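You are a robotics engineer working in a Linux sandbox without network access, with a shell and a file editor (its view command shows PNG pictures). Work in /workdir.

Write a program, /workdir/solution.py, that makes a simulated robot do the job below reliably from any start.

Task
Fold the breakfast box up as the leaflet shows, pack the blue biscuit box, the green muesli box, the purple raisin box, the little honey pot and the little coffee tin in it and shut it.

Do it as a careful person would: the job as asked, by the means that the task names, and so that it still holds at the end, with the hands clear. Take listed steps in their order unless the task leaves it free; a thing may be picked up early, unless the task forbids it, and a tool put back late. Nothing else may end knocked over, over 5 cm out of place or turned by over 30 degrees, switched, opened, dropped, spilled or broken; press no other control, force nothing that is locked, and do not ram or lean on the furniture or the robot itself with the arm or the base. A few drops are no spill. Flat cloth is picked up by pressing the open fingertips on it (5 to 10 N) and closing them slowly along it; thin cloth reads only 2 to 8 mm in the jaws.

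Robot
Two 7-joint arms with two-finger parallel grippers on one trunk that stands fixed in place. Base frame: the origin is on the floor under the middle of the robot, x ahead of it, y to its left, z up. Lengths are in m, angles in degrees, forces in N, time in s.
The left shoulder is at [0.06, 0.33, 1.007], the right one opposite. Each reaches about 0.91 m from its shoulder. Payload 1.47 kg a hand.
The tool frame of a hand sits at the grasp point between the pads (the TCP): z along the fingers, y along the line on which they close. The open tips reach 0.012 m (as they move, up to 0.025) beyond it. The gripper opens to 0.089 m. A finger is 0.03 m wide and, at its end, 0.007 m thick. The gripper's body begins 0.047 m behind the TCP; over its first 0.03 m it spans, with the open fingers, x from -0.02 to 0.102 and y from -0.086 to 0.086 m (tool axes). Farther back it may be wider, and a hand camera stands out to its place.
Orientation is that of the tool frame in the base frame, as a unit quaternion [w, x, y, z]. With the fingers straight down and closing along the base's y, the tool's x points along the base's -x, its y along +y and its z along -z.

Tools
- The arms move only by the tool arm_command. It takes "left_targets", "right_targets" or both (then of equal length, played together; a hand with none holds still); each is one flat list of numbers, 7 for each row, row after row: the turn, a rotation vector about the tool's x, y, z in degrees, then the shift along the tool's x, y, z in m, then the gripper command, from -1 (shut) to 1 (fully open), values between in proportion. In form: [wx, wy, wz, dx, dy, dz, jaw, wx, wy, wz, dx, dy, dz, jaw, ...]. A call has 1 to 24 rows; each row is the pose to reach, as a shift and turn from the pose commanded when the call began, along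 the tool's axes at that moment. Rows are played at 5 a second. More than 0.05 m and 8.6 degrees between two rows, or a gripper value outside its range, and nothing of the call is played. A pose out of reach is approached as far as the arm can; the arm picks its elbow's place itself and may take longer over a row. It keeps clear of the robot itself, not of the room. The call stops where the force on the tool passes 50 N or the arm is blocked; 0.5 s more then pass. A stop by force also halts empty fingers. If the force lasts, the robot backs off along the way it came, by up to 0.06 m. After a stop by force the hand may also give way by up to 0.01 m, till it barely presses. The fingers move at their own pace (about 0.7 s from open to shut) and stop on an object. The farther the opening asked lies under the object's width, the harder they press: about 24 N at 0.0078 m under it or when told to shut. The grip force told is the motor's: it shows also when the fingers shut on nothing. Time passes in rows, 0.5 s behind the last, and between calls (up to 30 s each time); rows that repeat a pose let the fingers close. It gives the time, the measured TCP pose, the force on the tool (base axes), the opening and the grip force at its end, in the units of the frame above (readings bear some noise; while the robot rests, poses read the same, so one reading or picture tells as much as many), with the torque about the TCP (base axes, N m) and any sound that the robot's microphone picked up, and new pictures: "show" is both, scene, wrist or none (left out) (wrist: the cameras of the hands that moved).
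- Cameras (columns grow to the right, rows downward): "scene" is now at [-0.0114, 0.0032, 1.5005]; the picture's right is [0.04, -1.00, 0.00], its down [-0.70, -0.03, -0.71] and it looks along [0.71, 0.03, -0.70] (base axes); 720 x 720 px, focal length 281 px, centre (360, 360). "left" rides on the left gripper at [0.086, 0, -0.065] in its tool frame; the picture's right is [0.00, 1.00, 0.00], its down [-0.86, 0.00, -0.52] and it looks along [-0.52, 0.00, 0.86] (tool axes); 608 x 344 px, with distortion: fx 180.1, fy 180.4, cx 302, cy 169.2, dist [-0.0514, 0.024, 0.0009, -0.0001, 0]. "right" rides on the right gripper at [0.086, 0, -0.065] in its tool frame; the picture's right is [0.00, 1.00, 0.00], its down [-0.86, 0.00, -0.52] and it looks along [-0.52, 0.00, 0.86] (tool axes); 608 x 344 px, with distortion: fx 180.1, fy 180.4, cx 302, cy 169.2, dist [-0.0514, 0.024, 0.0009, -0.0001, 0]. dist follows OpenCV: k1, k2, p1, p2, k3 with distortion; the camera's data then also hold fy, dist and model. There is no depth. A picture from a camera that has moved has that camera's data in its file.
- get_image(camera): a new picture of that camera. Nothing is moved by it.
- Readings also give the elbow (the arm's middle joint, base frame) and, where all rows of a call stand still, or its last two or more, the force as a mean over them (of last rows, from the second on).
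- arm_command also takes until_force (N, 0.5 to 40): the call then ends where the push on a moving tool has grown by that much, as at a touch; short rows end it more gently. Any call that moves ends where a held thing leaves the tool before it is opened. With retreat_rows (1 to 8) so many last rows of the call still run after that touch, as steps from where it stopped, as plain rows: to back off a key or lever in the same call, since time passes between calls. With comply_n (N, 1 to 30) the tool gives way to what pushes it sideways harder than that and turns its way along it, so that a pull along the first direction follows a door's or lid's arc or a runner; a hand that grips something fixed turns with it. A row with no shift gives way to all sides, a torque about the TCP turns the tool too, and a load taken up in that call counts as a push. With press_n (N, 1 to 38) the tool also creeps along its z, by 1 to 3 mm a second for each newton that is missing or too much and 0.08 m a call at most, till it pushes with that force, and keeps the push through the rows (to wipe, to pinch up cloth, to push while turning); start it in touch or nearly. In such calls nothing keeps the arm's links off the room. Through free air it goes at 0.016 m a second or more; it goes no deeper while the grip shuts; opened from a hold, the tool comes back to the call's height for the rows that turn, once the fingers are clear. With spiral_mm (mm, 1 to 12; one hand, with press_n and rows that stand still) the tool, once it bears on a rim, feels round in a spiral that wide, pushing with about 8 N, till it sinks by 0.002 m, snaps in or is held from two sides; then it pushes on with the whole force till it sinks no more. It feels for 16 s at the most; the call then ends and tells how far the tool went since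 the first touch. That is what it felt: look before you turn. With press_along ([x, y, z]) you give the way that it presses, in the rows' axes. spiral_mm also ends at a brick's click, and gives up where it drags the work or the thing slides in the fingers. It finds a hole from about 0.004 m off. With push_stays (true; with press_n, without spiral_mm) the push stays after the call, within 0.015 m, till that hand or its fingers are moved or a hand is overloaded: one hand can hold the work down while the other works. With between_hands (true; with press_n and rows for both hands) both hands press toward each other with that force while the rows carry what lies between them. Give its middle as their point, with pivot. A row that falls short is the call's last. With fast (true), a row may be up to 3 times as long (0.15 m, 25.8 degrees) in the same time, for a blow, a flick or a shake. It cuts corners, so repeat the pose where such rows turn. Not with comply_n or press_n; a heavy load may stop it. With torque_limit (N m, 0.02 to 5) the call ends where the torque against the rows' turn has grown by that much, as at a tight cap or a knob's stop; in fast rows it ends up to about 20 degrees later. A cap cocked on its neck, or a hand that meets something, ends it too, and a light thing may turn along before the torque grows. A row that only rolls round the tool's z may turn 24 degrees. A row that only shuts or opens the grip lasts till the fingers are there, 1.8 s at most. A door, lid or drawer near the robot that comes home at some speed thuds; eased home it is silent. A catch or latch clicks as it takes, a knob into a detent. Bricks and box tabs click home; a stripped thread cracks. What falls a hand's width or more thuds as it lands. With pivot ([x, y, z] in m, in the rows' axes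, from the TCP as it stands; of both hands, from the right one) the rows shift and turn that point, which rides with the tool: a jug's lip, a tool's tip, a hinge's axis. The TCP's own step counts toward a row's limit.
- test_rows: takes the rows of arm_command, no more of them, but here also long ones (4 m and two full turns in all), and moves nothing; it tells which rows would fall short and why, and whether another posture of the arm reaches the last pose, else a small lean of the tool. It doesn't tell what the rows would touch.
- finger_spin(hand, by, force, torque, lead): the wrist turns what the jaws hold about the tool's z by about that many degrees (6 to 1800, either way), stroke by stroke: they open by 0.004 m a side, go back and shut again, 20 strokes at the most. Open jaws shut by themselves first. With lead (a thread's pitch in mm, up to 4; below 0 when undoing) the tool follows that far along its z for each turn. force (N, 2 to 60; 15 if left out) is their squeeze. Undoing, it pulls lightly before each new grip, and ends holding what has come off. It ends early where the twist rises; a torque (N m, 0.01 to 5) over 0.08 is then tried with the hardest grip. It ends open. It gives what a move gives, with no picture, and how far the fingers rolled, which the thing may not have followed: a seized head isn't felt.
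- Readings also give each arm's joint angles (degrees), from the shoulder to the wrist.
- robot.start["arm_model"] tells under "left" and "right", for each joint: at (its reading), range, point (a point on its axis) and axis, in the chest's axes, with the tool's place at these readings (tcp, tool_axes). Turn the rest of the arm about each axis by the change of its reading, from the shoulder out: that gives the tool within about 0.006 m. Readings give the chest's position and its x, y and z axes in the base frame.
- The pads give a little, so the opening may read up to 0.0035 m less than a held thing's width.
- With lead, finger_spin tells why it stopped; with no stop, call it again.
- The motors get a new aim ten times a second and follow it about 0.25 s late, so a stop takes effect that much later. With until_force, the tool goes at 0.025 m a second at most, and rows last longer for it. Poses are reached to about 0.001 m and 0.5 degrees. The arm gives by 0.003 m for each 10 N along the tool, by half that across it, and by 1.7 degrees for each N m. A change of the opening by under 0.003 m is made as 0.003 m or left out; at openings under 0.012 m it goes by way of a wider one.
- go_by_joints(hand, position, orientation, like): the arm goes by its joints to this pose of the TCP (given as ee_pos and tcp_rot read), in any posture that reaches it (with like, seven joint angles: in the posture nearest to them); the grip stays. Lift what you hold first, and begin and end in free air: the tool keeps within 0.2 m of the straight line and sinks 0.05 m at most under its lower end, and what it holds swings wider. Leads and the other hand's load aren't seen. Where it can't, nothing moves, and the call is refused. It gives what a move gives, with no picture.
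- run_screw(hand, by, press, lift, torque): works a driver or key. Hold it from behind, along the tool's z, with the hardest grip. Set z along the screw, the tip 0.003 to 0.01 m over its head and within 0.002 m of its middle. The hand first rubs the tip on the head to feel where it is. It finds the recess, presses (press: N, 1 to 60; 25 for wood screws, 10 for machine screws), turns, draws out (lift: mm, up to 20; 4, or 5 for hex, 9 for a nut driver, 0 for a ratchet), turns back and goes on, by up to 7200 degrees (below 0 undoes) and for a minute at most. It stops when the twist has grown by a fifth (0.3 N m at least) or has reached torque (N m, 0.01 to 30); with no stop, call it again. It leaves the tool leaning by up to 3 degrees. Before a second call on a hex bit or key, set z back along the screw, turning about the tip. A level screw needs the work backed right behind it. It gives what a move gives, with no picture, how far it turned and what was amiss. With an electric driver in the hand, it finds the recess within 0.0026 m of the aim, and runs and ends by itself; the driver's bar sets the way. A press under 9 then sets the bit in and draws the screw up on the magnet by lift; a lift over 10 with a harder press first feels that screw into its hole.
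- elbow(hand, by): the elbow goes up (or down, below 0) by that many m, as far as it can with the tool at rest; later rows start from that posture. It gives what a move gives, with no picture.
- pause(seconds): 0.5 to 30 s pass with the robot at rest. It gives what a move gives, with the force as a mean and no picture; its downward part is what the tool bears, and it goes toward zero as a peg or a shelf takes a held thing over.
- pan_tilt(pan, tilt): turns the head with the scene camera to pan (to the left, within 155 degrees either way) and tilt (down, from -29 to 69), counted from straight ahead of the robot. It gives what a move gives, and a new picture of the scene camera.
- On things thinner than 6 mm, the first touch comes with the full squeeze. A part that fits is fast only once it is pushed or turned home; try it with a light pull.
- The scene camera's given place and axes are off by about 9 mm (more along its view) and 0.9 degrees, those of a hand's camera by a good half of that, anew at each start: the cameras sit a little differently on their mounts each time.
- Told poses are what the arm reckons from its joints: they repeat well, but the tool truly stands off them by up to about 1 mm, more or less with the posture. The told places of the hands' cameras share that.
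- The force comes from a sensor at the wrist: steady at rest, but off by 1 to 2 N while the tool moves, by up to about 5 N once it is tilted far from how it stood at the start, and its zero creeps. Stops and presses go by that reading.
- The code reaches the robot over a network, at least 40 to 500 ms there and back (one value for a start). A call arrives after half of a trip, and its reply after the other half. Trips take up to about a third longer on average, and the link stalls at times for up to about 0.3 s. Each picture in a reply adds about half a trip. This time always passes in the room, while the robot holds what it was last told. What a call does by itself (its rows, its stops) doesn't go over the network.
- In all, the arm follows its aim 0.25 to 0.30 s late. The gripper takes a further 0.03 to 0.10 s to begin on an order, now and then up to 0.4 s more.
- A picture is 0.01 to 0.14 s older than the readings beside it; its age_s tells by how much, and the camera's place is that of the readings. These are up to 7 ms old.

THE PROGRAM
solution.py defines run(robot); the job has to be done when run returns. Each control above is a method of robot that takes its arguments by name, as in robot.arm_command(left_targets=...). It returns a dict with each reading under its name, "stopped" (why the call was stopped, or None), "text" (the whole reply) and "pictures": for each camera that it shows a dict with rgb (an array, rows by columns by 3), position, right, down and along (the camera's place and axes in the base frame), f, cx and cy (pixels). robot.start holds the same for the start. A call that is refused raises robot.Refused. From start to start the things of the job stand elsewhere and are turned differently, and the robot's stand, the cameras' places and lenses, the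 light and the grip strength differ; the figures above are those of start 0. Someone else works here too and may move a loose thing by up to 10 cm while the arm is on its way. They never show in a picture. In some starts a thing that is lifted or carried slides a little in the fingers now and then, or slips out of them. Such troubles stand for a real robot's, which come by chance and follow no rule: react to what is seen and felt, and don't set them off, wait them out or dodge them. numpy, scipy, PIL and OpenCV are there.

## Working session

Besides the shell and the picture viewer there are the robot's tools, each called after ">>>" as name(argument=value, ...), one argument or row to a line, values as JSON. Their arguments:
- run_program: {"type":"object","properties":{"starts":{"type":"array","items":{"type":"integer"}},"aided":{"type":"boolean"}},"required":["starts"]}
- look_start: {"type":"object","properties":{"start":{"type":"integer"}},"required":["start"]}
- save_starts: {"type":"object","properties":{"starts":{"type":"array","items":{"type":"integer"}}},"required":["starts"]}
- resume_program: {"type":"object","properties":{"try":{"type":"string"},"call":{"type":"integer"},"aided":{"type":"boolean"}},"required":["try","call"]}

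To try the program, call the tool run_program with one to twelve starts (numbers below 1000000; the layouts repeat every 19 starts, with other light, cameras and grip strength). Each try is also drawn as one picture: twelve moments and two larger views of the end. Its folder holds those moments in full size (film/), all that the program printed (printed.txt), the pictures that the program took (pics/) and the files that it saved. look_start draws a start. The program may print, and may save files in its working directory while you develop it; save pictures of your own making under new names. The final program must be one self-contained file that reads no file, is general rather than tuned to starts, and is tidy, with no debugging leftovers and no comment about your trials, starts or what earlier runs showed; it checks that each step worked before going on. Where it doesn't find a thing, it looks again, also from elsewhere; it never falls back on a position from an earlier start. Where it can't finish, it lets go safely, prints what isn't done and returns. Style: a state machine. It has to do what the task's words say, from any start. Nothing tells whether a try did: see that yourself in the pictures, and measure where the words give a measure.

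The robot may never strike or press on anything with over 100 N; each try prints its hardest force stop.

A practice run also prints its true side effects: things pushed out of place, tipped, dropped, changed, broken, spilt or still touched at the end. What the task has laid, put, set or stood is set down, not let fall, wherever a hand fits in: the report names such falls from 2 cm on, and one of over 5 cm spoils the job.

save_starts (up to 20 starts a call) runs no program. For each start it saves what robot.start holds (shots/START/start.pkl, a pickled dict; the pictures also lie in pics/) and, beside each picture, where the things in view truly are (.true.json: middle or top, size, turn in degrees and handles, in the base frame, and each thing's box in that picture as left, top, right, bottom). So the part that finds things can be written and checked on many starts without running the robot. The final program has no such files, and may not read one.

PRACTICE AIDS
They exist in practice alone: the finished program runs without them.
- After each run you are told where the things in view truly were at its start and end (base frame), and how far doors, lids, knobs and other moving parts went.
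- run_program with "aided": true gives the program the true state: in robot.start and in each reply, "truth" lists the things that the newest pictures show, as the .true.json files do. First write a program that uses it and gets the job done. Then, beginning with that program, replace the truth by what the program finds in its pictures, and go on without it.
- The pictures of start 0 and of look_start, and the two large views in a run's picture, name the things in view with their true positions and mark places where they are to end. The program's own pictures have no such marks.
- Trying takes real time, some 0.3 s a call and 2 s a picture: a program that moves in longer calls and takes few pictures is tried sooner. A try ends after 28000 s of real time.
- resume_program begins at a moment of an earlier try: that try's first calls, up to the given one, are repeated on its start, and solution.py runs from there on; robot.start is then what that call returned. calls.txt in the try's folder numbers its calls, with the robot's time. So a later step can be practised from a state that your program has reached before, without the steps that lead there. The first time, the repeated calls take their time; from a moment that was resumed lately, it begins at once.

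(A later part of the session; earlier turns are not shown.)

```bash
cd /workdir && cat src/c_plans.py
```

```text
# ---------------------------------------------------------------- plans
#
# A plan is a list of moves. It is only geometry, so it can be weighed before anything moves.

CARRY_HEIGHT = 0.028

Move = namedtuple('Move', 'kind paths step wait grip', defaults=(0.04, 0.0, None))


def travel(hand, pose):
    """Through free air, over everything on the table."""
    return Move('travel', {hand: [pose]})


def feel(hand, pose):
    """Slowly, where nothing should be in the way."""
    return Move('feel', {hand: [pose]})


def stroke(hand, poses, step=0.04, wait=0.0, grip=None):
    """Along the poses; then `wait` seconds pass, and the fingers must hold something `grip` thick."""
    return Move('stroke', {hand: list(poses)}, step, wait, grip)


    return Move('together', {'left': left, 'right': right}, 0.01)


def pressing(hand, pose, force):
    """The pose to aim at so that the arm, which gives, presses down at `pose` with this force."""
    return shifted(pose, -force * (0.00033 * unit((pose.tcp - shoulder(hand)) * [1, 1, 0]) + 0.0007 * UP))


def press(hand, box, spot, axes, force):
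    """The moves that hold the card down with the shut fingertips, and those that let it go."""
    z = CARD + FINGER_HALF_WIDTH * abs(axes[2, 0]) + FINGER_END * abs(axes[2, 1])
    touch, near, above = (box.pose([*spot, z + rise], axes) for rise in (0.0, 0.005, 0.07))
    return ([travel(hand, above), feel(hand, near), stroke(hand, [pressing(hand, touch, force)], 0.004)],
            [stroke(hand, [near], 0.004), stroke(hand, [above])])


Wall = namedtuple('Wall', 'spot along thickness')
FRONT_WALL = Wall((0.0, -0.063), 0, 0.0096)


def side_wall(sign, y=0.0):
    return Wall((sign * HALF_LENGTH, y), 90, CARD)


def pinch(hand, box, wall, camera, z):
    """The moves that take a standing wall between the fingers; they end with the fingertips at height z."""
    axes = attitude(wall.along + 90 - 90 * camera)
    lean = 0.004 * np.sign(wall.spot[0])
    x, y = wall.spot
    return [travel(hand, box.pose([x + lean, y, 0.075], axes, 0.04)),
            feel(hand, box.pose([x + lean, y, z + 0.003], axes, 0.04)),
            stroke(hand, [box.pose([x, y, z + 0.001], axes, 0.02)] * 2 + [box.pose([x, y, z], axes)] * 4,
                   grip=wall.thickness)]


def let_go(hand, pose):
    """Opens the fingers from a pinch at `pose` and lifts them over the walls."""
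    opened = pose._replace(width=0.034)
    return [stroke(hand, [opened] * 3 + [shifted(opened, 0.07 * UP)], 0.03)]


def steering_plan(hand, box, wall, camera, frames, z):
    """Slides and turns the box through the frames by one of its walls."""
    take = pinch(hand, box, wall, camera, z)
    axes = box.axes.T @ take[-1].paths[hand][-1].axes
    path = [frame.pose([*wall.spot, z + 0.002], axes) for frame in frames] + [frames[-1].pose([*wall.spot, z], axes)]
    return take + [stroke(hand, path, 0.012, grip=wall.thickness)] + let_go(hand, path[-1])


def dragging_plan(hand, box, spot, camera, shift):
    """Slides the flat blank along under the spread fingertips."""
    axes = attitude(camera)
    touch, near, above = (box.pose([*spot, CARD + rise], axes, OPEN) for rise in (0.0, 0.005, 0.07))
    pressed = pressing(hand, touch, 9)
    return [travel(hand, above), feel(hand, near), stroke(hand, [pressed, shifted(pressed, shift)], 0.002),
            stroke(hand, [shifted(near, shift)], 0.004), stroke(hand, [shifted(above, shift)])]


class Lifter:
    """The two spread fingertips at a panel's free edge. Places are (outward from the crease, height)."""

    def __init__(self, hand, box, crease, outward, length, width, camera=1):
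        self.hand, self.box, self.length, self.width, self.camera = hand, box, length, width, camera
        self.crease, self.outward = np.array([*crease, 0.0]), heading(outward)

    def pose(self, first, second=None):
        aside = np.cross(UP, self.outward) * (self.width + 0.007) / 2
        one, other = (self.crease + self.outward * out + UP * z + aside * sign
                      for sign, (out, z) in ((1, first), (-1, second or first)))
        y = unit(one - other)
        x = unit(np.cross(y, UP))
        axes = np.column_stack([x * self.camera, -y * self.camera, -np.cross(x, y)])
        return self.box.pose((one + other) / 2 + FINGER_HALF_WIDTH * x, axes, self.width)

    def stroke(self, places, step, wait=0.0):
        return stroke(self.hand, [self.pose(place) for place in places], step, wait)

    def catch(self, bite):
        """One fingertip presses on the edge and rubs it up; the other one then gets under it."""
        end = self.length
        above, near, down = (self.pose((end + 0.006, z), (end + 0.014, z)) for z in (0.07, 0.006, 0.0))
        steps = [((end - bite, 0.0), (end, 0.0005)), ((end - bite, 0.006), (end, 0.0005)),
                 ((end, 0.006), (end - bite, 0.0005)), ((end, 0.003), (end - bite, 0.003))]
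        return [travel(self.hand, above), feel(self.hand, near),
                stroke(self.hand, [down] + [self.pose(*step) for step in steps], 0.003)]

    def at_edge(self, angle, bite):
        bite = np.interp(angle, [20, 45], [bite, 0.002])
        under = np.interp(angle, [10, 60, 90], [0.005, 0.006, 0.012])
        return (self.length - bite) * cosd(angle), (self.length - 0.3 * bite) * sind(angle) - under

    def lift(self, start, goal, bite):
        """Raises the panel by its edge from the angle `start` to `goal`."""
        lowest = np.degrees(0.009 / self.length)
        if start < lowest + 4:
            moves = self.catch(bite)
        else:
            out, z = self.at_edge(max(lowest, min(start, goal) - 12), bite)
            moves = [travel(self.hand, self.pose((out + bite + 0.012, z + 0.07))),
                     feel(self.hand, self.pose((out + bite + 0.012, z)))]
        angles = np.linspace(max(lowest, min(start, goal) - 12), goal, 20)
        return moves + [self.stroke([self.at_edge(angle, bite) for angle in angles], 0.012)]

    def on_face(self, angles):
        radius = self.length - 0.012
        return [(radius * cosd(angle) + CARD / 2 * sind(angle), radius * sind(angle) + CARD / 2 * (1 - cosd(angle)))
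                for angle in angles]

    def fold(self, start, goal, bite):
        """Raises the panel and bends it on to `goal`, where it is held so that the crease sets."""
        moves = self.lift(start, 90, bite)
        if goal > 95:
            moves.append(self.stroke(self.on_face(np.linspace(95, goal, 10)), 0.01, wait=8))
        return moves + [self.stroke(self.on_face(np.linspace(goal, 90, 5)) + [(0.03, 0.04), (0.035, 0.08)], 0.02)]


def side_plan(box, angles, sign, worker, camera, holding):
    """Folds a side up while the other hand holds the base down with the attitude `holding`."""
    hold, release = press(OTHER[worker], box, (-sign * 0.03, 0.0), holding, 17)
    lifter = Lifter(worker, box, (sign * HALF_LENGTH, 0.0), 90 - 90 * sign, 0.0505, OPEN, camera)
    return hold + lifter.fold(angles[SIDE_NAME[sign] + ' side'], 140, 0.007) + release


def ear_plan(box, end, ears):
    """Sweeps ears in at the front (end -1) or the back (1); `ears` gives each side's angle and how far to bend it."""
    worker = 'left' if end > 0 else 'right'
    axes = attitude(90 * end)

    def behind(sign, angle, z=0.016):
        gap = CARD / 2 + FINGER_HALF_WIDTH * abs(sind(angle)) + 0.013 * abs(cosd(angle))
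        return box.pose([sign * (HALF_LENGTH - 0.04 * sind(angle) + gap * cosd(angle)),
                         end * (EAR_HINGE + 0.04 * cosd(angle) + gap * sind(angle)), z], axes)

    moves, release = press(OTHER[worker], box, (0.0, -end * 0.105), attitude(-90 * end, 15, -90 * end), 17)
    for sign, (start, goal) in ears.items():
        start = min(start, 90) - 32
        moves += [travel(worker, behind(sign, start, 0.075)), feel(worker, behind(sign, start)),
                  stroke(worker, [behind(sign, angle) for angle in np.linspace(start, goal, 20)], 0.012, wait=5),
                  stroke(worker, [behind(sign, angle) for angle in np.linspace(goal, 70, 6)]
                         + [behind(sign, 70, 0.075)])]
    return moves + release


def front_plan(box, angles):
    """Raises the front wall, rolls the inner wall over the ears and presses its tabs home."""
    wall = side_wall(-1, 0.028)
    moves = pinch('left', box, wall, 1, 0.006)
    pinched = moves[-1].paths['left'][-1]
    moves.append(stroke('left', [pressing('left', box.pose([*wall.spot, CARD], attitude(90)), 10)], 0.004))

    lifter = Lifter('right', box, (0.0, -HALF_DEPTH), -90, 0.1045, 0.045)
    moves += lifter.lift(angles['front wall'], 80, 0.007)
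    moves += [lifter.stroke([(0.01, 0.09), (0.0, 0.09), (-0.01, 0.088), (-0.02, 0.082), (-0.03, 0.074),
                             (-0.038, 0.064), (-0.04, 0.056), (-0.04, 0.048)], 0.004, wait=3),
              lifter.stroke([(-0.034, 0.08), (0.0, 0.11), (0.05, 0.12)], 0.006)]

    def astride(inner, z, width):
        """The fingers on both sides of the wall, the inner one's face at y = `inner`."""
        return box.pose([0.02, inner - width / 2, z], attitude(0), width)

    moves += [travel('right', astride(-0.13, 0.12, 0.04)),
              stroke('right', [astride(-0.125, 0.08, 0.04), astride(-0.045, 0.08, 0.04)], 0.01),
              stroke('right', [astride(-0.033, 0.065, 0.04)]
                     + [astride(inner, z, inner + 0.069) for inner, z in (
                         (-0.030, 0.054), (-0.030, 0.046), (-0.031, 0.038), (-0.034, 0.030), (-0.039, 0.024),
                         (-0.043, 0.02), (-0.042, 0.014), (-0.042, 0.007))], 0.003),
              stroke('right', [astride(inner, 0.007, width) for inner, width in (
                  (-0.045, 0.02), (-0.050, 0.012), (-0.055, 0.006), (-0.06, 0.0), (-0.063, 0.0)) for _ in range(4)],
                  wait=6),
              stroke('right', [astride(-0.063, 0.014, 0.0)] * 4, 0.002, wait=3, grip=FRONT_WALL.thickness),
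              stroke('right', [astride(-0.048, 0.014, 0.03)] * 3 + [astride(-0.048, 0.08, 0.03)], 0.03)]
    return moves + locking_plan(box) + [stroke('left', [pinched], 0.004)] + let_go('left', pinched)


def locking_plan(box, x=0.03):
    """Presses on the front wall's top, so that the inner wall's tabs go into their slots."""
    above, near, pressed = (box.pose([x, -0.0605, z], attitude(0)) for z in (0.085, 0.058, 0.038))
    return [travel('right', above), stroke('right', [near], 0.01), stroke('right', [pressed], 0.002, wait=1),
            stroke('right', [near], 0.005), stroke('right', [above])]


def lid_edge_plan(box, angles, name, goal):
    """Creases the flap or a wing while the right hand holds the lid down."""
    if name == 'left wing':
        hold, release = press('right', box, (0.02, 0.17), attitude(0, 25, -90), 20)
    else:
        hold, release = press('right', box, (-0.01, 0.17), attitude(180, 22, -90), 20)
    crease, outward, length, width = {'flap': ((0.0, 0.2395), 90, 0.0415, OPEN),
                                      'right wing': ((0.0965, 0.195), 0, 0.0425, 0.03),
                                      'left wing': ((-0.0965, 0.195), 180, 0.0425, 0.03)}[name]
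    return hold + Lifter('left', box, crease, outward, length, width).fold(angles[name], goal, 0.006) + release


BACK_CREASE = np.array([0.0, HALF_DEPTH, CARD / 2])
LID_CREASE = np.array([0.0, HALF_DEPTH, 0.0513])
LID_DEPTH = 0.123


def on_panel(crease, radius, angle, off=0.0):
    """A point `off` outside a panel that rises from a crease along x at this angle to the table."""
    return crease + [0.0, radius * cosd(angle) + off * sind(angle), radius * sind(angle) - off * cosd(angle)]


def back_plan(box):
    """Tips the box by its front wall to get the left hand under the lid, which then raises the back wall."""
    moves = pinch('right', box, FRONT_WALL, 1, 0.008)
    pinched = moves[-1].paths['right'][-1]
    foot = box.world([0.0, -0.068, 0.0])
    tips = [turn(angle * box.axes[:, 0]) for angle in np.linspace(0, 9, 6)]
    tipped = [Pose(foot + tip @ (pinched.tcp - foot), tip @ pinched.axes, 0.0) for tip in tips]
    axes = attitude(0, 55, 90)

    def under(angles):
        return [box.pose(on_panel(BACK_CREASE, np.interp(angle, [60, 90], [0.152, 0.11]), angle, 0.007), axes)
                for angle in angles]

    return moves + [travel('left', box.pose([0.0, 0.31, 0.09], axes)), stroke('right', tipped),
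                    feel('left', box.pose([0.0, 0.29, 0.02], axes)),
                    stroke('left', [box.pose([0.0, 0.222, 0.02], axes)], 0.015), stroke('right', tipped[::-1]),
                    stroke('left', under(np.linspace(12, 97, 14)), 0.015, wait=5),
                    stroke('left', under(np.linspace(97, 38, 9)) + [box.pose([0.0, 0.26, 0.08], axes)], 0.02),
                    *let_go('right', pinched)]


def shutting_plan(box, angles):
    """The left hand brings the lid over; the right one holds the box and then steers the flap in."""
    def pusher(gap, back_wall=None):
        """The open left hand, with one finger on the lid, open by `gap` degrees, and one behind the back wall."""
        lean = np.interp(gap, [0, 35, 60], [15, 45, 55])
        off = CARD / 2 + 0.003 * abs(sind(lean - gap))
        radius = ((OPEN + 0.003) * cosd(lean) + off * sind(gap) - 0.0019) / cosd(gap) if gap < 38 else 0.078
        finger = on_panel(LID_CREASE, radius, 180 - gap, off)
        if back_wall is not None:
            finger = on_panel(BACK_CREASE, np.interp(back_wall, [60, 90], [0.152, 0.128]), back_wall, 0.003)
        return box.pose(finger - (OPEN / 2 + 0.003) * np.array([0, -cosd(lean), sind(lean)]),
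                        attitude(0, lean, 90), OPEN)

    def horn(y, z):
        """The right hand, low and a little open, with its upper fingertip at (y, z)."""
        return box.pose([0, y, z] - (0.0125 + FINGER_END) * np.array([0, cosd(62), sind(62)]),
                        attitude(0, 62, -90), 0.025)

    def on_flap(gap, fold):
        return horn(*on_panel(on_panel(LID_CREASE, LID_DEPTH, 180 - gap), 0.033, 180 - gap + fold, CARD / 2)[1:])

    def on_wall(*places):
        return [box.pose([0, y, z], attitude(0, 55, -90), 0.008) for y, z in places]

    start = angles['back wall'] - 10
    lowering, tucking = np.linspace(40, 27, 10), np.linspace(27, 15, 13)
    return [travel('right', *on_wall((-0.075, 0.075))), stroke('right', on_wall((-0.068, 0.0525)), 0.01),
            stroke('right', on_wall((-0.065, 0.049), (-0.065, 0.040)), 0.003),
            travel('left', shifted(pusher(90, start), 0.06 * box.axes[:, 1])),
            stroke('left', [pusher(90, angle) for angle in np.linspace(start, 90, 10)], 0.02),
            stroke('left', [pusher(gap) for gap in np.linspace(90, 40, 14)], 0.01),
            stroke('right', on_wall((-0.07, 0.054), (-0.1, 0.075)), 0.005),
            stroke('right', [horn(-0.1, 0.15), on_flap(40, 25)]),
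            stroke('right', [on_flap(40, fold) for fold in np.linspace(25, 92, 8)], 0.01),
            together([pusher(gap) for gap in lowering], [on_flap(gap, 92) for gap in lowering]),
            stroke('right', [horn(-0.055, 0.073), horn(-0.038, 0.073)], 0.003),
            together([pusher(gap) for gap in tucking],
                     [horn(-0.038, np.interp(gap, [18, 27], [0.064, 0.073])) for gap in tucking]),
            stroke('right', [horn(-0.06, 0.064)], 0.004), stroke('right', [horn(-0.1, 0.08)], 0.02),
            stroke('left', [pusher(gap) for gap in np.linspace(15, 0, 10)], 0.005, wait=8),
            stroke('left', [shifted(pusher(0), rise * UP) for rise in (0.005, 0.02, 0.08)], 0.01)]


def grip_width(thing, axes):
    return thing.length if abs(axes[0, 1]) > 0.7 else thing.width


def gripping(thing, place, axes, play=-0.005):
    """The pose that grips a thing with the attitude `axes` in its frame, with `play` at each finger."""
    width = grip_width(thing, axes)
    pose = place.pose([0.0, 0.0, 0.008 + 0.006 * np.hypot(*axes[:2, 2])], axes, width)
    return pose._replace(width=min(width + 2 * play, OPEN))


def taking_plan(hand, thing, place, axes):
    """Its first pose shows the thing to the hand's camera."""
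    around = gripping(thing, place, axes, 0.0095)
    return [travel(hand, shifted(around, -0.09 * around.axes[:, 2])), feel(hand, around),
            stroke(hand, [gripping(thing, place, axes)] * 4, grip=grip_width(thing, axes))]


def carrying_plan(hand, thing, place, axes, way, goal):
    """Takes a thing, carries it low over the table and through the frames `way`, and sets it down at `goal`."""
    stops = [gripping(thing, frame, axes) for frame in (place.moved(dz=CARRY_HEIGHT), *way)]
    path = [pose for start, end in zip(stops, stops[1:]) for pose in (*swing_through(hand, start, end), end)]
    opened = gripping(thing, goal, axes, 0.003)
    return taking_plan(hand, thing, place, axes) + [
        Move('carry', {hand: stops[:1] * 2 + path}, 0.025), Move('set down', {hand: [gripping(thing, goal, axes)]}),
        Move('release', {hand: [opened]})]


def looking_pose(box, spot, camera, height):
    """A pose from which the hand's camera looks down on a spot in the box frame."""
    return box.pose([*spot, height] - 0.01 * heading(camera), attitude(camera, 10, camera + 180), OPEN)


def hand_balls(hand, pose):
    """The hand and forearm as balls: x, y, z and radius."""
    finger, knuckle, tip = pose.width / 2 + 0.006, 0.02 + 0.42 * pose.width, tip_length(pose.width)
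    balls = np.array([ball for side in (-1, 1) for ball in (
        (0, side * finger, tip - 0.014, 0.015), (0, side * finger, tip - 0.035, 0.015),
        (0, side * knuckle, -0.06, 0.026), (0.075, side * 0.02, -0.075, 0.03))]
        + [(0, 0, z, 0.048) for z in (-0.1, -0.15, -0.2, -0.265)])
    balls[:, :3] = pose.tcp + balls[:, :3] @ pose.axes.T
    wrist = balls[-1, :3]
    toward_elbow = unit(unit(shoulder(hand) - wrist) + 0.4 * UP)
    return np.vstack([balls, *[(*(wrist + toward_elbow * length), 0.05) for length in (0.08, 0.16, 0.24)]])


def gap_between(balls, others):
    return (cdist(balls[:, :3], others[:, :3]) - balls[:, 3:] - others[:, 3]).min()


def box_balls(box, angles):
    """The edges of all panels as small balls."""
    rims = box.world(np.vstack([PANELS[name].rim @ axes.T + shift for name, (axes, shift) in fold_up(angles).items()]))
    return np.column_stack([rims, np.full(len(rims), CARD / 2)])


def thing_balls(thing, place):
    """The thing as a row of balls as wide as it is."""
    half = (thing.length - thing.width) / 2
    radius = thing.width * (0.5 if thing.round else 0.62)
    return np.array([(*place.world([x, 0, thing.height / 2]), radius) for x in (-half, 0, half)])
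```

```bash
cd /workdir && cat src/d_job.py
```

```text
# ---------------------------------------------------------------- weighing plans

AMPLE = 0.012


def key_poses(poses, every=5):
    return poses[:-1:every] + poses[-1:]


def room_of(plan, table, needed=-np.inf):
    """The least margin, in m, that a plan leaves to the arms' limits, anything tall and the table's edge."""
    room = np.inf
    for move in plan:
        for hand, poses in move.paths.items():
            poses = key_poses(poses)
            room = min(room, comfort(hand, poses))
            for pose in poses:
                if room < needed:
                    return room
                balls = hand_balls(hand, pose)
                room = min(room, table.clearance(balls[:-3]) - 0.005)
                if tip_of(pose)[2] < table.height + 0.003:
                    room = min(room, balls[[0, 4], 0].min() - table.front + 0.008)
    return room


def best_plan(plans, room):
    """The first plan with ample room, or else the one with the most, if it has any."""
    most, best = 0.0, None
    for plan in plans:
        margin = room(plan, most)
        if margin >= AMPLE:
            return plan
        if margin >= most:
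            most, best = margin, plan
    return best


def swept_by(plan):
    """The balls that the hands fill while they carry out a plan."""
    return np.vstack([hand_balls(hand, pose)[:8] for move in plan for hand, poses in move.paths.items()
                      for pose in key_poses(poses, 2)])


def frames_between(start, goal, swing, lead):
    """Frames from `start` to `goal`; with `lead` above 0 the slide comes before the turn, below 0 after it."""
    shift = goal.origin - start.origin
    count = int(2 + (1 + abs(lead)) * max(abs(swing) / 4, np.linalg.norm(shift) / 0.012))

    def timed(share, early):
        return np.clip(share * (1 + abs(lead)) - max(0, -early), 0, 1)

    return [start.moved(*(shift * timed(share, lead))[:2], swing * timed(share, -lead))
            for share in np.linspace(0, 1, count)]


# ---------------------------------------------------------------- the job

HEAD_TILT = 52
USUAL_TABLE_HEIGHT = 0.74
SIDE_UP = 68
HANDS_APART = 0.0
OVER_WALL = 0.068


class Job:
    """What is known of the table, the box and the things, and the means to look at them and move them."""

    def __init__(self, robot):
        self.robot = robot
        self.arms = Arms(robot)
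        self.mounts = {camera: np.zeros(6) for camera in MOUNT_DOUBT}
        self.table = None
        self.box = None
        self.angles = dict(FLAT)
        self.doubtful = {}
        self.places = {}
        self.packed = set()
        self.locked = False
        self.seen = False
        self.tries = Counter()

    # ---- looking

    def picture(self, camera):
        return View(camera, self.robot.get_image(camera=camera)['pictures'][camera], self.mounts)

    def level(self):
        """A fingertip height that clears the box."""
        return self.table.height + max(0.075, np.vstack(panel_corners(self.angles))[:, 2].max() + 0.035)

    def go_home(self, but=None):
        for hand in sorted(SIDEWAYS, key=lambda hand: -tip_of(self.arms.aim[hand])[2]):
            if hand != but and np.linalg.norm(self.arms.aim[hand].tcp - Arms.home(hand).tcp) > 0.02:
                self.arms.travel(hand, Arms.home(hand), self.level() + 0.03)

    def head_views(self):
        """Pictures of the table with the hands out of the way: straight ahead first, then from aside."""
        self.go_home()
        yield self.picture('scene')
        for pan in (25, -25):
            self.arms.note(self.robot.pan_tilt(pan=pan, tilt=HEAD_TILT))
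            view = self.picture('scene')
            self.arms.note(self.robot.pan_tilt(pan=0, tilt=HEAD_TILT))
            yield view

    def find_box(self):
        for view in self.head_views():
            box = search_box(view, Grid((0.2, -0.75), (1.1, 0.75), 0.005), self.table.height, self.angles, self.box)
            if box:
                self.box, _ = fit_box([view], box, self.angles)
                return view
        raise Trouble('the box is nowhere to be seen')

    def view_of_box(self, hand, camera, height):
        """A picture from above the box, or as near to that as the hand gets."""
        middle = self.box.world([0.0, 0.04, 0.0])
        inward = unit((shoulder(hand) - middle) * [1, 1, 0]) @ self.box.axes
        plans = ([travel(hand, looking_pose(self.box, ([0.0, 0.04, 0.0] + inward * back)[:2], camera, height))]
                 for back in np.arange(0, 0.3, 0.02))
        plan = best_plan(plans, self.room)
        if not plan:
            return None
        self.arms.travel(hand, plan[0].paths[hand][0], self.level() + 0.03)
        return self.picture(hand)

    def look_at_box(self):
        """Finds the box's frame and the angles of the creases that were worked on last."""
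        height = max(0.2, self.level() - self.table.height + 0.02)
        for _ in range(3):
            hand, camera = max(product(SIDEWAYS, (0, 180)), key=lambda choice: self.room(
                [travel(choice[0], looking_pose(self.box, (0.0, 0.04), choice[1], height))]))
            self.go_home(but=hand)
            view = self.view_of_box(hand, camera, height)
            if view:
                box, share = fit_box([view], self.box, self.angles)
                angles = dict(self.angles)
                for name, (low, high) in self.doubtful.items():
                    angles[name] = fit_angle(view, box, angles, name, low, high)
                box, share = fit_box([view], box, angles, spans=(0.005, 0.003))
                if share > 0.5:
                    self.box, self.angles, self.doubtful = box, angles, {}
                    return view
            self.find_box()
        raise Trouble('the box does not look as it should')

    def look_for_things(self, from_above):
        """Sees which things lie in the box and where the others are."""
        self.places, self.packed = {}, set()
        if self.locked:
            grid = Grid(self.box.origin - 0.16, self.box.origin + 0.16, 0.001)
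            inside = (np.abs(self.box.local(grid.points(0))[..., :2]) < (0.09, 0.05)).all(axis=-1)
            for thing in THINGS:
                place = find_thing(from_above, thing, grid, self.table.height + CARD, inside)
                if place:
                    self.places[thing] = place
                    self.packed.add(thing)
        grid = Grid((0.28, -0.7), (1.0, 0.7), 0.002)
        points = grid.points(self.table.height)
        on_table = (points[..., 0] > self.table.front - 0.01) & (Table.grid.look_up(self.table.free, points) > 0.012)
        for view in self.head_views():
            for thing in THINGS:
                if thing not in self.places:
                    apart = np.all([np.linalg.norm(points - other.origin, axis=-1) > 0.03
                                    for other in self.places.values()], axis=0)
                    place = find_thing(view, thing, grid, self.table.height, on_table & apart)
                    if place:
                        self.places[thing] = place
            if len(self.places) == len(THINGS):
                return

    def look(self):
        if not self.seen:
            self.look_for_things(self.look_at_box())
            self.seen = True

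    # ---- moving

    def room(self, plan, needed=-np.inf):
        return room_of(plan, self.table, needed)

    def perform(self, plan):
        self.seen = False
        arms = self.arms
        for move in plan:
            (hand, poses), *_ = move.paths.items()
            if move.kind == 'travel':
                near = np.linalg.norm((poses[0].tcp - arms.aim[hand].tcp)[:2]) < 0.03
                arms.travel(hand, poses[0], 0.0 if near else self.level())
            elif move.kind == 'feel':
                if arms.feel(hand, poses[0], 5):
                    raise Trouble(f'something is in the way of the {hand} hand')
            elif move.kind == 'together':
                arms.move_both(move.paths['left'], move.paths['right'], move.step)
            elif move.kind == 'set down':
                arms.feel(hand, shifted(poses[0], -0.005 * UP), 2.5)
                if arms.measured(hand).tcp[2] > poses[0].tcp[2] + 0.015:
                    raise Trouble(f'something is in the way of the {arms.carrying}')
            elif move.kind == 'release':
                arms.carrying = None
                opened = arms.aim[hand]._replace(width=poses[0].width)
                arms.move(hand, [opened] * 3 + [shifted(opened, 0.08 * UP)], 0.02)
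            else:
                arms.move(hand, poses, move.step)
            if move.wait:
                arms.pause(move.wait)
            if move.grip and not move.grip - 0.0045 < arms.width(hand) < move.grip + 0.003:
                raise Trouble(f'the {hand} hand has not got hold')

    def move_thing(self, thing, plans):
        """Looks at a thing from near by and carries it; `plans(place)` gives the ways to do that."""
        looked_from = None
        for _ in range(4):
            plan = best_plan(plans(self.places[thing]), self.room)
            if not plan:
                raise Trouble(f'there is no way to move the {thing.name}')
            (hand, (pose,)), = plan[0].paths.items()
            if looked_from and looked_from[0] == hand and np.linalg.norm(pose.tcp - looked_from[1].tcp) < 0.012 \
                    and np.linalg.norm(turn_vector(pose.axes.T @ looked_from[1].axes)) < 15:
                self.perform(plan[:3])
                self.arms.carrying = thing.name
                self.perform(plan[3:])
                return
            self.go_home(but=hand)
            self.perform(plan[:1])
            looked_from, origin = (hand, pose), self.places[thing].origin
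            place = find_thing(self.picture(hand), thing, Grid(origin - 0.09, origin + 0.09, 0.0008), origin[2])
            if not place:
                raise Trouble(f'the {thing.name} is not where it was')
            self.places[thing] = place
        raise Trouble(f'the {thing.name} does not keep its place')

    def grips(self, thing, place, upright=False):
        """The hands and attitudes that can take a thing, the plainest first."""
        others = np.vstack([box_balls(self.box, self.angles)]
                           + [thing_balls(other, at) for other, at in self.places.items() if other != thing])
        cameras = range(0, 360, 30) if thing.round else (90, -90) if upright else (90, -90, 0, 180)
        hands = sorted(SIDEWAYS, key=lambda hand: np.linalg.norm(place.origin - shoulder(hand)))
        for hand, lean in product(hands, (0,) if upright else (0, 15, -15, 30, -30)):
            for camera in sorted(cameras, key=lambda camera: abs(
                    roll(hand, gripping(thing, place, attitude(camera))) + 40)):
                axes = attitude(camera, lean, camera)
                plan = taking_plan(hand, thing, place, axes)
                if self.room(plan, 0) >= 0 and gap_between(swept_by(plan), others) > -0.005:
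                    yield hand, camera, axes

    def park(self, thing, zone):
        """Puts a thing aside, out of `zone` and of the place where the box is worked on."""
        station = self.station()
        later = np.array([(*station.world([x, y, 0]), 0.1) for x in (-0.14, 0, 0.14) for y in np.arange(-0.16, 0.33, 0.06)]
                         + [(*self.box.toward(station, share).origin, 0.3) for share in (0, 0.5, 1)])
        others = np.array([at.origin for other, at in self.places.items() if other != thing]).reshape(-1, 3)
        bare = cv2.erode(self.table.bare.astype(np.uint8), disc(0.06 / Table.grid.cell))

        def plans(place):
            spots = [np.array([x, y, self.table.height]) for x in np.arange(0.36, 0.8, 0.03)
                     for y in np.arange(-0.54, 0.55, 0.03)]
            spots = [spot for spot in spots if Table.grid.look_up(bare, spot)
                     and (np.linalg.norm(others - spot, axis=1) > 0.105).all()
                     and gap_between(np.array([[*spot, 0.045]]), zone) > 0.01]
            spots.sort(key=lambda spot: np.linalg.norm(spot - place.origin)
                       - 20 * min(0.0, gap_between(np.array([[*spot, 0.045]]), later)))
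            grips = list(islice(self.grips(thing, place), 4))
            for spot, (hand, _, axes), swing in product(spots[:40], grips, (0, 40, -40, 80, -80)):
                goal = Frame(*spot, place.yaw + swing)
                if any(self.room(taking_plan(hand, thing, goal, attitude(camera)), AMPLE) >= AMPLE for camera in (90, -90)):
                    yield carrying_plan(hand, thing, place, axes, [goal.moved(dz=CARRY_HEIGHT)], goal)

        self.move_thing(thing, plans)

    def clear(self, zone):
        """Parks a thing that lies in the zone; tells whether the zone was clear already."""
        for thing, place in self.places.items():
            if thing not in self.packed and gap_between(thing_balls(thing, place), zone) < 0.008:
                self.park(thing, zone)
                return False
        return True

    def station(self):
        """The box's frame at which both hands get at it best: lengthwise ahead, with the lid to the left."""
        return Frame(max(0.49, self.table.front + 0.125), -0.1, self.table.height, 0.0)

    def bring_box(self, goal):
        """Takes the box toward `goal` by a wall that stands, or drags it while it is flat."""
        walls = [FRONT_WALL] if self.locked else []
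        if self.angles['back wall'] < 20:
            walls += [side_wall(sign) for sign, side in SIDE_NAME.items() if self.angles[side + ' side'] > SIDE_UP]
        outline = box_balls(Frame(0, 0, 0, 0), self.angles)[::3]

        def sweep(frames):
            return np.vstack([np.column_stack([frame.world(outline[:, :3]), outline[:, 3]]) for frame in frames])

        def options():
            nearest = wrap(goal.yaw - self.box.yaw)
            for share, swing, lead in product((1, 0.5), (nearest, nearest - 360 * np.sign(nearest)), (0, 1, -1)):
                frames = frames_between(self.box, goal, swing, lead)
                frames = frames[:int(len(frames) * share)]
                if abs(swing) < 240 and self.table.clearance(sweep(frames[2:])) > min(
                        0.015, self.table.clearance(sweep(frames[:1])) - 0.002):
                    for wall, hand, camera in product(walls, SIDEWAYS, (1, -1)):
                        yield steering_plan(hand, self.box, wall, camera, frames, 0.028), frames

        def drags():
            shift = goal.origin - self.box.origin
            shift *= min(1, 0.06 / np.linalg.norm(shift))
            for y, hand, camera in product((0.0, 0.1, 0.18, -0.1), SIDEWAYS, (0, 90, 180, -90)):
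                yield (dragging_plan(hand, self.box, (0.0, y), camera, shift),
                       [self.box.moved(*(shift * share)[:2]) for share in (0, 0.5, 1)])

        option = best_plan(options() if walls else drags(), lambda option, needed: self.room(option[0], needed))
        if not option:
            raise Trouble('there is no way to move the box')
        plan, frames = option
        if self.clear(np.vstack([sweep(frames), swept_by(plan)])):
            self.box = frames[-1]
            self.perform(plan)

    def stage(self, plans, yaws):
        """The best of `plans(box)` if the box lies right for it; else the box is moved and None is given."""
        if np.abs(wrap(np.array(yaws) - self.box.yaw)).min() < 10:
            plan = best_plan(plans(self.box), self.room)
            if plan:
                return plan
        station = self.station()
        goals = sorted((station.moved(dx, dy, yaw) for dx in (0, 0.02, -0.02, 0.04, 0.06, 0.08)
                        for dy in (0, 0.03, -0.03, 0.06, -0.06, 0.1) for yaw in yaws),
                       key=lambda goal: np.linalg.norm(goal.origin - station.origin) + 0.001 * abs(wrap(goal.yaw)))

        def room_at(goal, needed):
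            plan = best_plan(plans(goal), self.room)
            return min(self.room(plan), self.table.clearance(box_balls(goal, self.angles)) - 0.01) if plan else -1

        goal = best_plan(goals, lambda goal, needed: room_at(goal, needed) - 0.004)
        if not goal:
            raise Trouble('there is no place where the hands get at the box')
        self.bring_box(goal)
        return None

    def work(self, task, plans, expected, yaws=(0,)):
        """Makes room for one of `plans(box)` and carries it out; `expected` gives (least, likely, most) angles."""
        plan = self.stage(plans, yaws)
        if not plan or not self.clear(np.vstack([swept_by(plan), box_balls(self.box, self.angles)])):
            return
        self.tries[task] += 1
        if self.tries[task] > 5:
            raise GiveUp(f'the {task} will not go')
        self.doubtful = {name: (low, high) for name, (low, _, high) in expected.items()}
        try:
            self.perform(plan)
        finally:
            self.angles.update({name: likely for name, (_, likely, _) in expected.items()})

    def recover(self):
        """Sets down what is held, lets go and takes both hands out of the way."""
        arms = self.arms
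        self.seen = False
        for hand in SIDEWAYS:
            arms.aim_at_measured(hand)
        for hand in sorted(SIDEWAYS, key=lambda hand: arms.aim[hand].axes[2, 2], reverse=True):
            if np.linalg.norm(arms.aim[hand].tcp - Arms.home(hand).tcp) < 0.02:
                continue
            if arms.carrying and arms.width(hand) > 0.025:
                arms.carrying = None
                arms.feel(hand, shifted(arms.aim[hand], UP * (self.table.height - tip_of(arms.aim[hand])[2])), 2.5)
            arms.carrying = None
            opened = arms.aim[hand]._replace(width=min(OPEN, arms.width(hand) + 0.012))
            arms.move(hand, [opened] * 3 + [shifted(opened, -0.07 * opened.axes[:, 2])], 0.015)
        self.go_home()
```

```bash
cd /workdir && cat src/e_states.py dev/harness.py dev/spy.py dev/vw.py dev/t_gap.py; ls runs | tail -8; ls runs/034_start9 | head -30
```

```text
# ---------------------------------------------------------------- the states
#
# Each state looks first and does one thing; it names the next state only once it sees its own work done.

def survey(job):
    """Finds the table and the blank, feels the table's height and sees how the cameras sit on their mounts."""
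    arms = job.arms
    for hand in SIDEWAYS:
        arms.take_posture(hand)
    arms.note(job.robot.pan_tilt(pan=0, tilt=HEAD_TILT))
    job.table = Table(job.picture('scene'), USUAL_TABLE_HEIGHT)
    views = [job.find_box()]
    for hand in SIDEWAYS:
        job.go_home(but=hand)
        away = bearing(job.box.origin - shoulder(hand)) - job.box.yaw
        views += filter(None, (job.view_of_box(hand, away + side, height)
                               for side, height in ((-90, 0.2), (0, 0.13), (90, 0.2))))
    job.box, share = fit_box(views, job.box, FLAT, tuple(MOUNT_DOUBT), (0.02, 0.012, 0.005, 0.003))
    if share < 0.6:
        raise Trouble('the pictures of the blank do not agree')
    job.table = Table(views[0], job.table.height)
    return sides


def sides(job):
    job.look()
    flat = [sign for sign, side in SIDE_NAME.items() if job.angles[side + ' side'] <= SIDE_UP]
    if not flat:
        return ears

    def plans(box, sign):
        for worker, camera in product(SIDEWAYS, (1, -1)):
            holder = OTHER[worker]
            stroke_plan = side_plan(box, job.angles, sign, worker, camera, attitude(0))[3:-2]
            if job.room(stroke_plan, 0) < 0:
                continue
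            working = np.vstack([hand_balls(worker, pose) for move in stroke_plan
                                 for pose in key_poses(move.paths[worker])])
            holdings = []
            for lean, toward, side in product((12, 24), range(0, 360, 30), (0, 90, -90)):
                holding = attitude(toward + side, lean, toward)
                pose = box.pose([-sign * 0.03, 0, CARD], holding)
                holdings.append((min(gap_between(hand_balls(holder, pose), working) - HANDS_APART,
                                     job.room([travel(holder, pose)])), holding))
            room, holding = max(holdings, key=lambda option: option[0])
            if room > 0:
                yield side_plan(box, job.angles, sign, worker, camera, holding)

    sign = next((sign for sign in flat if best_plan(plans(job.box, sign), job.room)), flat[0])
    name = SIDE_NAME[sign] + ' side'
    yaws = [job.box.yaw] + ([0, -30, -60, -90, 30, 60, 90] if len(flat) == 1 else [])
    job.work(name, lambda box: plans(box, sign), {name: (0, 79, 110)}, yaws)
    return sides


def ears(job):
    job.look()
    for end, word, least, bend in ((-1, 'front', 78, 153), (1, 'back', 88, 160)):
        names = {sign: f'{side} {word} ear' for sign, side in SIDE_NAME.items()}
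        short = {sign: (job.angles[name], bend + 3 * job.tries[word + ' ears'])
                 for sign, name in names.items() if job.angles[name] < least}
        if short:
            job.work(word + ' ears', lambda box: [ear_plan(box, end, short)],
                     {names[sign]: (0, 92, 130) for sign in short})
            return ears
    return front_wall


def front_wall(job):
    job.look()
    if job.locked:
        return lid_edges
    clicks = job.arms.clicks
    job.work('front wall', lambda box: [front_plan(box, job.angles)],
             dict.fromkeys(('front wall', 'wall top', 'inner wall'), (0, 90, 110)))
    if job.arms.clicks > clicks:
        job.locked = True
        job.angles.update({f'{side} {part}': 90.0 for side in SIDE_NAME.values() for part in ('side', 'front ear')})
    return front_wall


def lid_edges(job):
    job.look()
    for name, least, bend, rest in (('flap', 30, 90, 45), ('right wing', 84, 153, 88), ('left wing', 84, 153, 88)):
        if job.angles[name] < least:
            bend += 4 * job.tries[name] if job.angles[name] > 60 else 0
            job.work(name, lambda box: [lid_edge_plan(box, job.angles, name, bend)], {name: (0, rest, 120)})
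            return lid_edges
    return back_wall


def back_wall(job):
    job.look()
    if job.angles['back wall'] > 35:
        return packing
    job.work('back wall', lambda box: [back_plan(box)], {'back wall': (0, 50, 90)})
    return back_wall


def packing(job):
    job.look()
    loose = [thing for thing in THINGS if thing not in job.packed]
    if not loose:
        return shutting
    if any(thing not in job.places for thing in loose):
        job.seen = False
        raise Trouble('not all things are to be seen')
    thing = min(loose, key=lambda thing: job.places[thing].origin[1] > job.box.origin[1])
    grips = list(job.grips(thing, job.places[thing], upright=True))
    if not grips:
        job.park(thing, box_balls(job.box, job.angles))
        return packing

    def plans(box, place):
        walls = box_balls(box, job.angles)
        x, y = thing.slot
        for (hand, camera, axes), entry in product(job.grips(thing, place, upright=True),
                                                   ((x, -0.125), (-0.18, -0.005), (0.18, -0.005))):
            def at(x, y, z):
                return Frame(*box.world([x, y, z]), box.yaw - 90 - camera)

            way = [at(*entry, CARRY_HEIGHT), at(*entry, OVER_WALL), at(x, y, OVER_WALL)]
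            if way[0].origin[0] < job.table.front + 0.04 or comfort(hand, [gripping(thing, way[-1], axes)]) < 0:
                continue
            plan = carrying_plan(hand, thing, place, axes, way, at(x, y, CARD))
            path = rows_through(plan[3].paths[hand][0], plan[3].paths[hand], 0.02)
            if gap_between(np.vstack([hand_balls(hand, pose)[:-3] for pose in path]), walls) > 0.004:
                yield plan

    if job.stage(lambda box: plans(box, job.places[thing]), range(-90, 1, 15)):
        job.move_thing(thing, lambda place: plans(job.box, place))
    return packing


def shutting(job):
    job.look()
    if job.angles['lid'] > 80:
        return None
    if len(job.packed) < len(THINGS):
        return packing
    job.work('lid', lambda box: [shutting_plan(box, job.angles)],
             {'back wall': (40, 90, 95), 'lid': (0, 90, 100)})
    return shutting


def run(robot):
    job, state = Job(robot), survey
    troubles = 0
    while state:
        try:
            state = state(job)
        except (Trouble, robot.Refused) as trouble:
            print(f'{state.__name__}: {trouble}')
            troubles += 1
            job.recover()
            if troubles > 3 or isinstance(trouble, GiveUp):
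                print('not done')
                return
    job.go_home()
    print('The box is folded, packed and shut.')
import sys,pickle,time,traceback,numpy as np,glob,os
import main as M
from spy import Spy
STATES=('sides','ears','front_wall','lid_edges','back_wall','packing','shutting')
NAME={'flap':'lid flap','right wing':'right lid wing','left wing':'left lid wing'}
class Stop(Exception): pass
def go(robot,resume=None,truth=False,stop=None,patch=None):
    """resume=(try, call)"""
    spy=Spy(robot,resume[1] if resume else 0); snaps={}; Job=M.Job; first=None
    job=Job(spy); spy.job=job
    if resume:
        snaps={k:v for k,v in pickle.load(open(f'/workdir/runs/{resume[0]}/snaps.pkl','rb')).items() if k<=resume[1]}
        first,d,a,sp=pickle.loads(snaps[resume[1]]); job.__dict__.update(d); job.arms.__dict__.update(a); spy.truth={**sp,**spy.truth}
        job.places={next(t for t in M.THINGS if t.name==k.name):v for k,v in job.places.items()}; job.packed={t for t in M.THINGS if t.name in [k.name for k in job.packed]}
    M.Job=lambda r:job
    def wrap(name):
        f=getattr(M,name)
        def g(job):
            if name==stop: raise Stop
            if spy.n not in snaps:
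                a={k:v for k,v in job.arms.__dict__.items() if k!='robot'}; a['readings']={k:v for k,v in a['readings'].items() if k!='pictures'}
                snaps[spy.n]=pickle.dumps((name,{k:v for k,v in job.__dict__.items() if k not in('robot','arms')},a,spy.truth)); pickle.dump(snaps,open('snaps.pkl','wb'))
                print(f'== {name} at {spy.n} t={job.arms.readings["clock"]:.0f} real={time.time()-spy.t0:.0f} cpu={time.process_time():.0f}')
            return f(job)
        g.__name__=name; setattr(M,name,g)
    for n in STATES: wrap(n)
    if first:
        def survey(job): return getattr(M,first)
        M.survey=survey
    fit=M.fit_angle
    def fit_angle(view,box,angles,name,low,high):
        a=fit(view,box,angles,name,low,high); t=spy.truth.get('breakfast box '+NAME.get(name,name),{}).get('now')
        print(f'   angle {name}: {a:.0f} true {t}')
        return t if truth and t is not None else a
    M.fit_angle=fit_angle
    lab=Job.look_at_box
    def look_at_box(self):
        before=(self.box,dict(self.angles),dict(self.doubtful),self.locked); v=lab(self); t=spy.truth.get('breakfast box')
        pickle.dump((before,self.box,self.angles,self.mounts,self.table.height),open(f'look_{spy.n:03d}.pkl','wb'))
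        e=f' err {np.round((self.box.origin[:2]-t["centre"][:2])*1000,1)} {M.wrap(self.box.yaw-t["yaw"]):.1f}' if t else ''
        print(f'   box {np.round(self.box.origin[:2],3)} {self.box.yaw:.1f}{e}'); return v
    Job.look_at_box=look_at_box
    if patch: patch(job)
    try: M.run(spy)
    except Stop: print('stopped')
    except Exception: print(traceback.format_exc())
    print(f'end t={job.arms.readings["clock"]:.0f} real={time.time()-spy.t0:.0f} cpu={time.process_time():.0f}')
"""development wrapper: logs every call, keeps truth beside pictures, saves job states for resuming"""
import sys,pickle,json,numpy as np,traceback,time
from scipy.spatial.transform import Rotation as Rot
np.set_printoptions(suppress=True,precision=4,linewidth=200)
SH={'right side':'rS','left side':'lS','right front ear':'rfE','left front ear':'lfE','right back ear':'rbE','left back ear':'lbE','front wall':'FW','wall top':'WT','inner wall':'IW','back wall':'BW','lid':'LID','lid flap':'FL','left lid wing':'lW','right lid wing':'rW'}
class Spy:
    def __init__(s,robot,n=0):
        s._r=robot; s.start=robot.start; s.Refused=robot.Refused; s.n=n; s.job=None; s.ang={}; s.pb=None; s.truth={}; s.items={}
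        s.log=open('log.txt','w',buffering=1); sys.stdout=s.log; s.np=0; s.t0=time.time()
        s._truth(robot.start)
    def _truth(s,r):
        for t in r.get('truth',[]): s.truth[t['name']]=t
    def __getattr__(s,name):
        if name.startswith('__'): raise AttributeError(name)
        f=getattr(s._r,name)
        def call(**kw):
            r=f(**kw); s.n+=1; s._truth(r); s._log(name,kw,r); return r
        return call
    def _log(s,name,kw,r):
        import main as M
        fr=[f.name for f in traceback.extract_stack() if 'main.py' in f.filename and f.name not in ('run','command','play','move','move_both','note','<listcomp>','perform','picture','<genexpr>')]
        out=f'{s.n:3d} '+'>'.join(fr[-2:])
        box=getattr(s.job,'box',None) or M.Frame(0,0,0.74,0)
        f=lambda v,k=1:','.join(f'{x:.{k}f}' for x in v)
        hs=[h for h in ('left','right') if h+'_targets' in kw or kw.get('hand')==h or name=='pause']
        for h in hs:
            w,x,y,z=r[h+'_tcp_rot']; R=Rot.from_quat([x,y,z,w]).as_matrix(); wd=r[h+'_grip_width']
            tip=np.array(r[h+'_ee_pos'])+R[:,2]*M.tip_length(wd); q=r[h+'_joint angles']
            out+=f' {h[0]}({f(box.local(tip)*1000,0)}) F({f(box.axes.T@r[h+"_contact_force"],0)}) w{wd*1000:.0f}'.replace('-0,','0,').replace('-0)','0)')
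            if abs(q[2])>30 or abs(q[6])>160: out+=f' j3={q[2]:.0f},j7={q[6]:.0f}'
        T={t['name']:t for t in r.get('truth',[])}
        if 'breakfast box' in T:
            t=T['breakfast box']; d=box.local(t['centre'])*1000; dy=(t['yaw']-box.yaw+180)%360-180
            v=np.r_[d,dy,t['tilt']]
            if s.pb is None or np.abs(v-s.pb).max()>1.2: out+=f' box({f(d,0)};{dy:.0f},{t["tilt"]})'; s.pb=v
        for k,t in sorted(T.items()):
            if 'moves' in t:
                k=SH[k[14:]]
                if abs(t['now']-s.ang.get(k,0))>1.5: out+=f' {k}={t["now"]:.0f}'; s.ang[k]=t['now']
            elif 'breakfast' not in k:
                c=np.array(t['centre']); o=s.items.get(k)
                if o is None: s.items[k]=c
                elif np.linalg.norm(c-o)>0.0025: out+=f' {k.split()[-2]}({f(box.local(c)*1000,0)};{(t["yaw"]-box.yaw+180)%360-180:.0f},{t.get("tilt")})'; s.items[k]=c
        known=('clock','left_','right_','chest','head pan','left joints allow','right joints allow','stops so far')
        extra=[l for l in r['text'].split('\n') if l and not l.startswith(known) and name!='get_image']
        extra=[l.replace('the force on the tool changed by as much as was asked; the commanded pose now lies on the row\'s line, as far along as the tool got','touch').replace('; the commanded pose is now the measured one','') for l in extra]
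        if extra: out+='  ## '+' / '.join(extra)[:220]
        for cam,p in r.get('pictures',{}).items():
            out+=f' pic:{cam}'
            if s.truth: pickle.dump((cam,{k:v for k,v in p.items() if k!='rgb'},__import__('cv2').imencode('.png',p['rgb'])[1],dict(s.truth),list(T),fr),open(f'view_{s.n:03d}_{cam}.pkl','wb'))
        print(out)
import pickle,cv2,glob,numpy as np
def loadview(f):
    cam,p,png,truth,seen,fr=pickle.load(open(f,'rb')); p=dict(p); p['rgb']=cv2.imdecode(png,1); return cam,p,truth,seen,fr
def sheet(ims,k=1,cols=3):
    ims=[cv2.resize(np.ascontiguousarray(i[:,:,::-1]),None,fx=k,fy=k,interpolation=cv2.INTER_AREA if k<1 else cv2.INTER_CUBIC) for i in ims]
    W=max(i.shape[1] for i in ims); H=max(i.shape[0] for i in ims)
    ims=[cv2.copyMakeBorder(i,0,H-i.shape[0],0,W-i.shape[1],0) for i in ims]
    while len(ims)%cols: ims.append(ims[0]*0)
    cv2.imwrite('/workdir/v/a.png',np.vstack([np.hstack(ims[i:i+cols]) for i in range(0,len(ims),cols)]))

NAME={'flap':'lid flap','right wing':'right lid wing','left wing':'left lid wing'}
def looks(pattern):
    import main as M
    for f in sorted(glob.glob(f'/workdir/runs/{pattern}/look_*.pkl')):
        before,box,angles,mounts,h=pickle.load(open(f,'rb'))
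        vf=glob.glob(f.replace('look_','view_').replace('.pkl','_*.pkl'))
        if not vf: continue
        cam,p,T,seen,fr=loadview(vf[0]); t=T['breakfast box']
        ta={n:(T.get('breakfast box '+NAME.get(n,n),{}).get('now',0.) if n!='base' else 0.) for n in M.PANELS}
        yield dict(file=f,view=M.View(cam,p,mounts),before=before,box=box,angles=angles,tbox=M.Frame(*t['centre'][:2],0.74,t['yaw']),tangles=ta,T=T,tilt=t['tilt'])
def overlay(view,box,angles,k=3,crop=True,gain=1.0):
    import main as M
    placed=M.fold_up(angles); rim=M.visible_rim(placed,box.local(view.eye()),placed)
    px=view.project(box.world(rim.points)); im=np.clip(view.rgb*gain,0,255).astype(np.uint8)
    im=cv2.resize(im,None,fx=k,fy=k,interpolation=cv2.INTER_CUBIC)
    for p,o in zip(px,rim.outline): cv2.circle(im,tuple(np.round((p+0.5)*k-0.5).astype(int)),1,(0,255,0) if o else (0,80,255),-1)
    lo=np.maximum(px.min(0)-12,0).astype(int)*k; hi=(px.max(0)+12).astype(int)*k
    return im[lo[1]:hi[1],lo[0]:hi[0]] if crop else im
import sys,time,json; sys.path.insert(0,'/workdir/dev'); sys.dont_write_bytecode=True
from main import *
def gaps(plan):
    last={}; g=np.inf; c=np.inf
    for m in plan:
        for h,ps in m.paths.items(): c=min(c,comfort(h,ps))
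        for i in range(max(map(len,m.paths.values()))):
            for h,ps in m.paths.items(): last[h]=hand_balls(h,ps[i])
            if len(last)==2: g=min(g,gap_between(last['left'],last['right']))
    return round(g,3),round(c,3)
b=Frame(0.5,-0.082,0.74,-84); A=dict(FLAT)
print('side 012',gaps(side_plan(b,A,1,'right',1,attitude(180,12,180))),gaps(side_plan(b,A,-1,'left',1,attitude(0,12,0))))
for x in (0.49,0.52,0.565,0.6):
    b=Frame(x,-0.08,0.74,0)
    print(x,'ears',gaps(ear_plan(b,-1,{1:(0,153),-1:(0,153)})),gaps(ear_plan(b,1,{1:(0,153),-1:(0,153)})),'front',gaps(front_plan(b,A)),'lid',*[gaps(lid_edge_plan(b,A,n,153)) for n in ('flap','right wing','left wing')],'back',gaps(back_plan(b)),'shut',gaps(shutting_plan(b,{'back wall':50})))
032_start9
033_start0
033_start10
033_start13
033_start18
033_start5
033_start7
034_start9
calls.txt
film
film.png
log.txt
look_026.pkl
look_046.pkl
look_067.pkl
look_078.pkl
look_100.pkl
look_123.pkl
look_140.pkl
look_176.pkl
look_192.pkl
look_211.pkl
look_234.pkl
look_244.pkl
look_266.pkl
look_287.pkl
look_299.pkl
look_312.pkl
look_323.pkl
look_341.pkl
look_358.pkl
look_374.pkl
look_390.pkl
look_404.pkl
look_430.pkl
pics
printed.txt
snaps.pkl
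```

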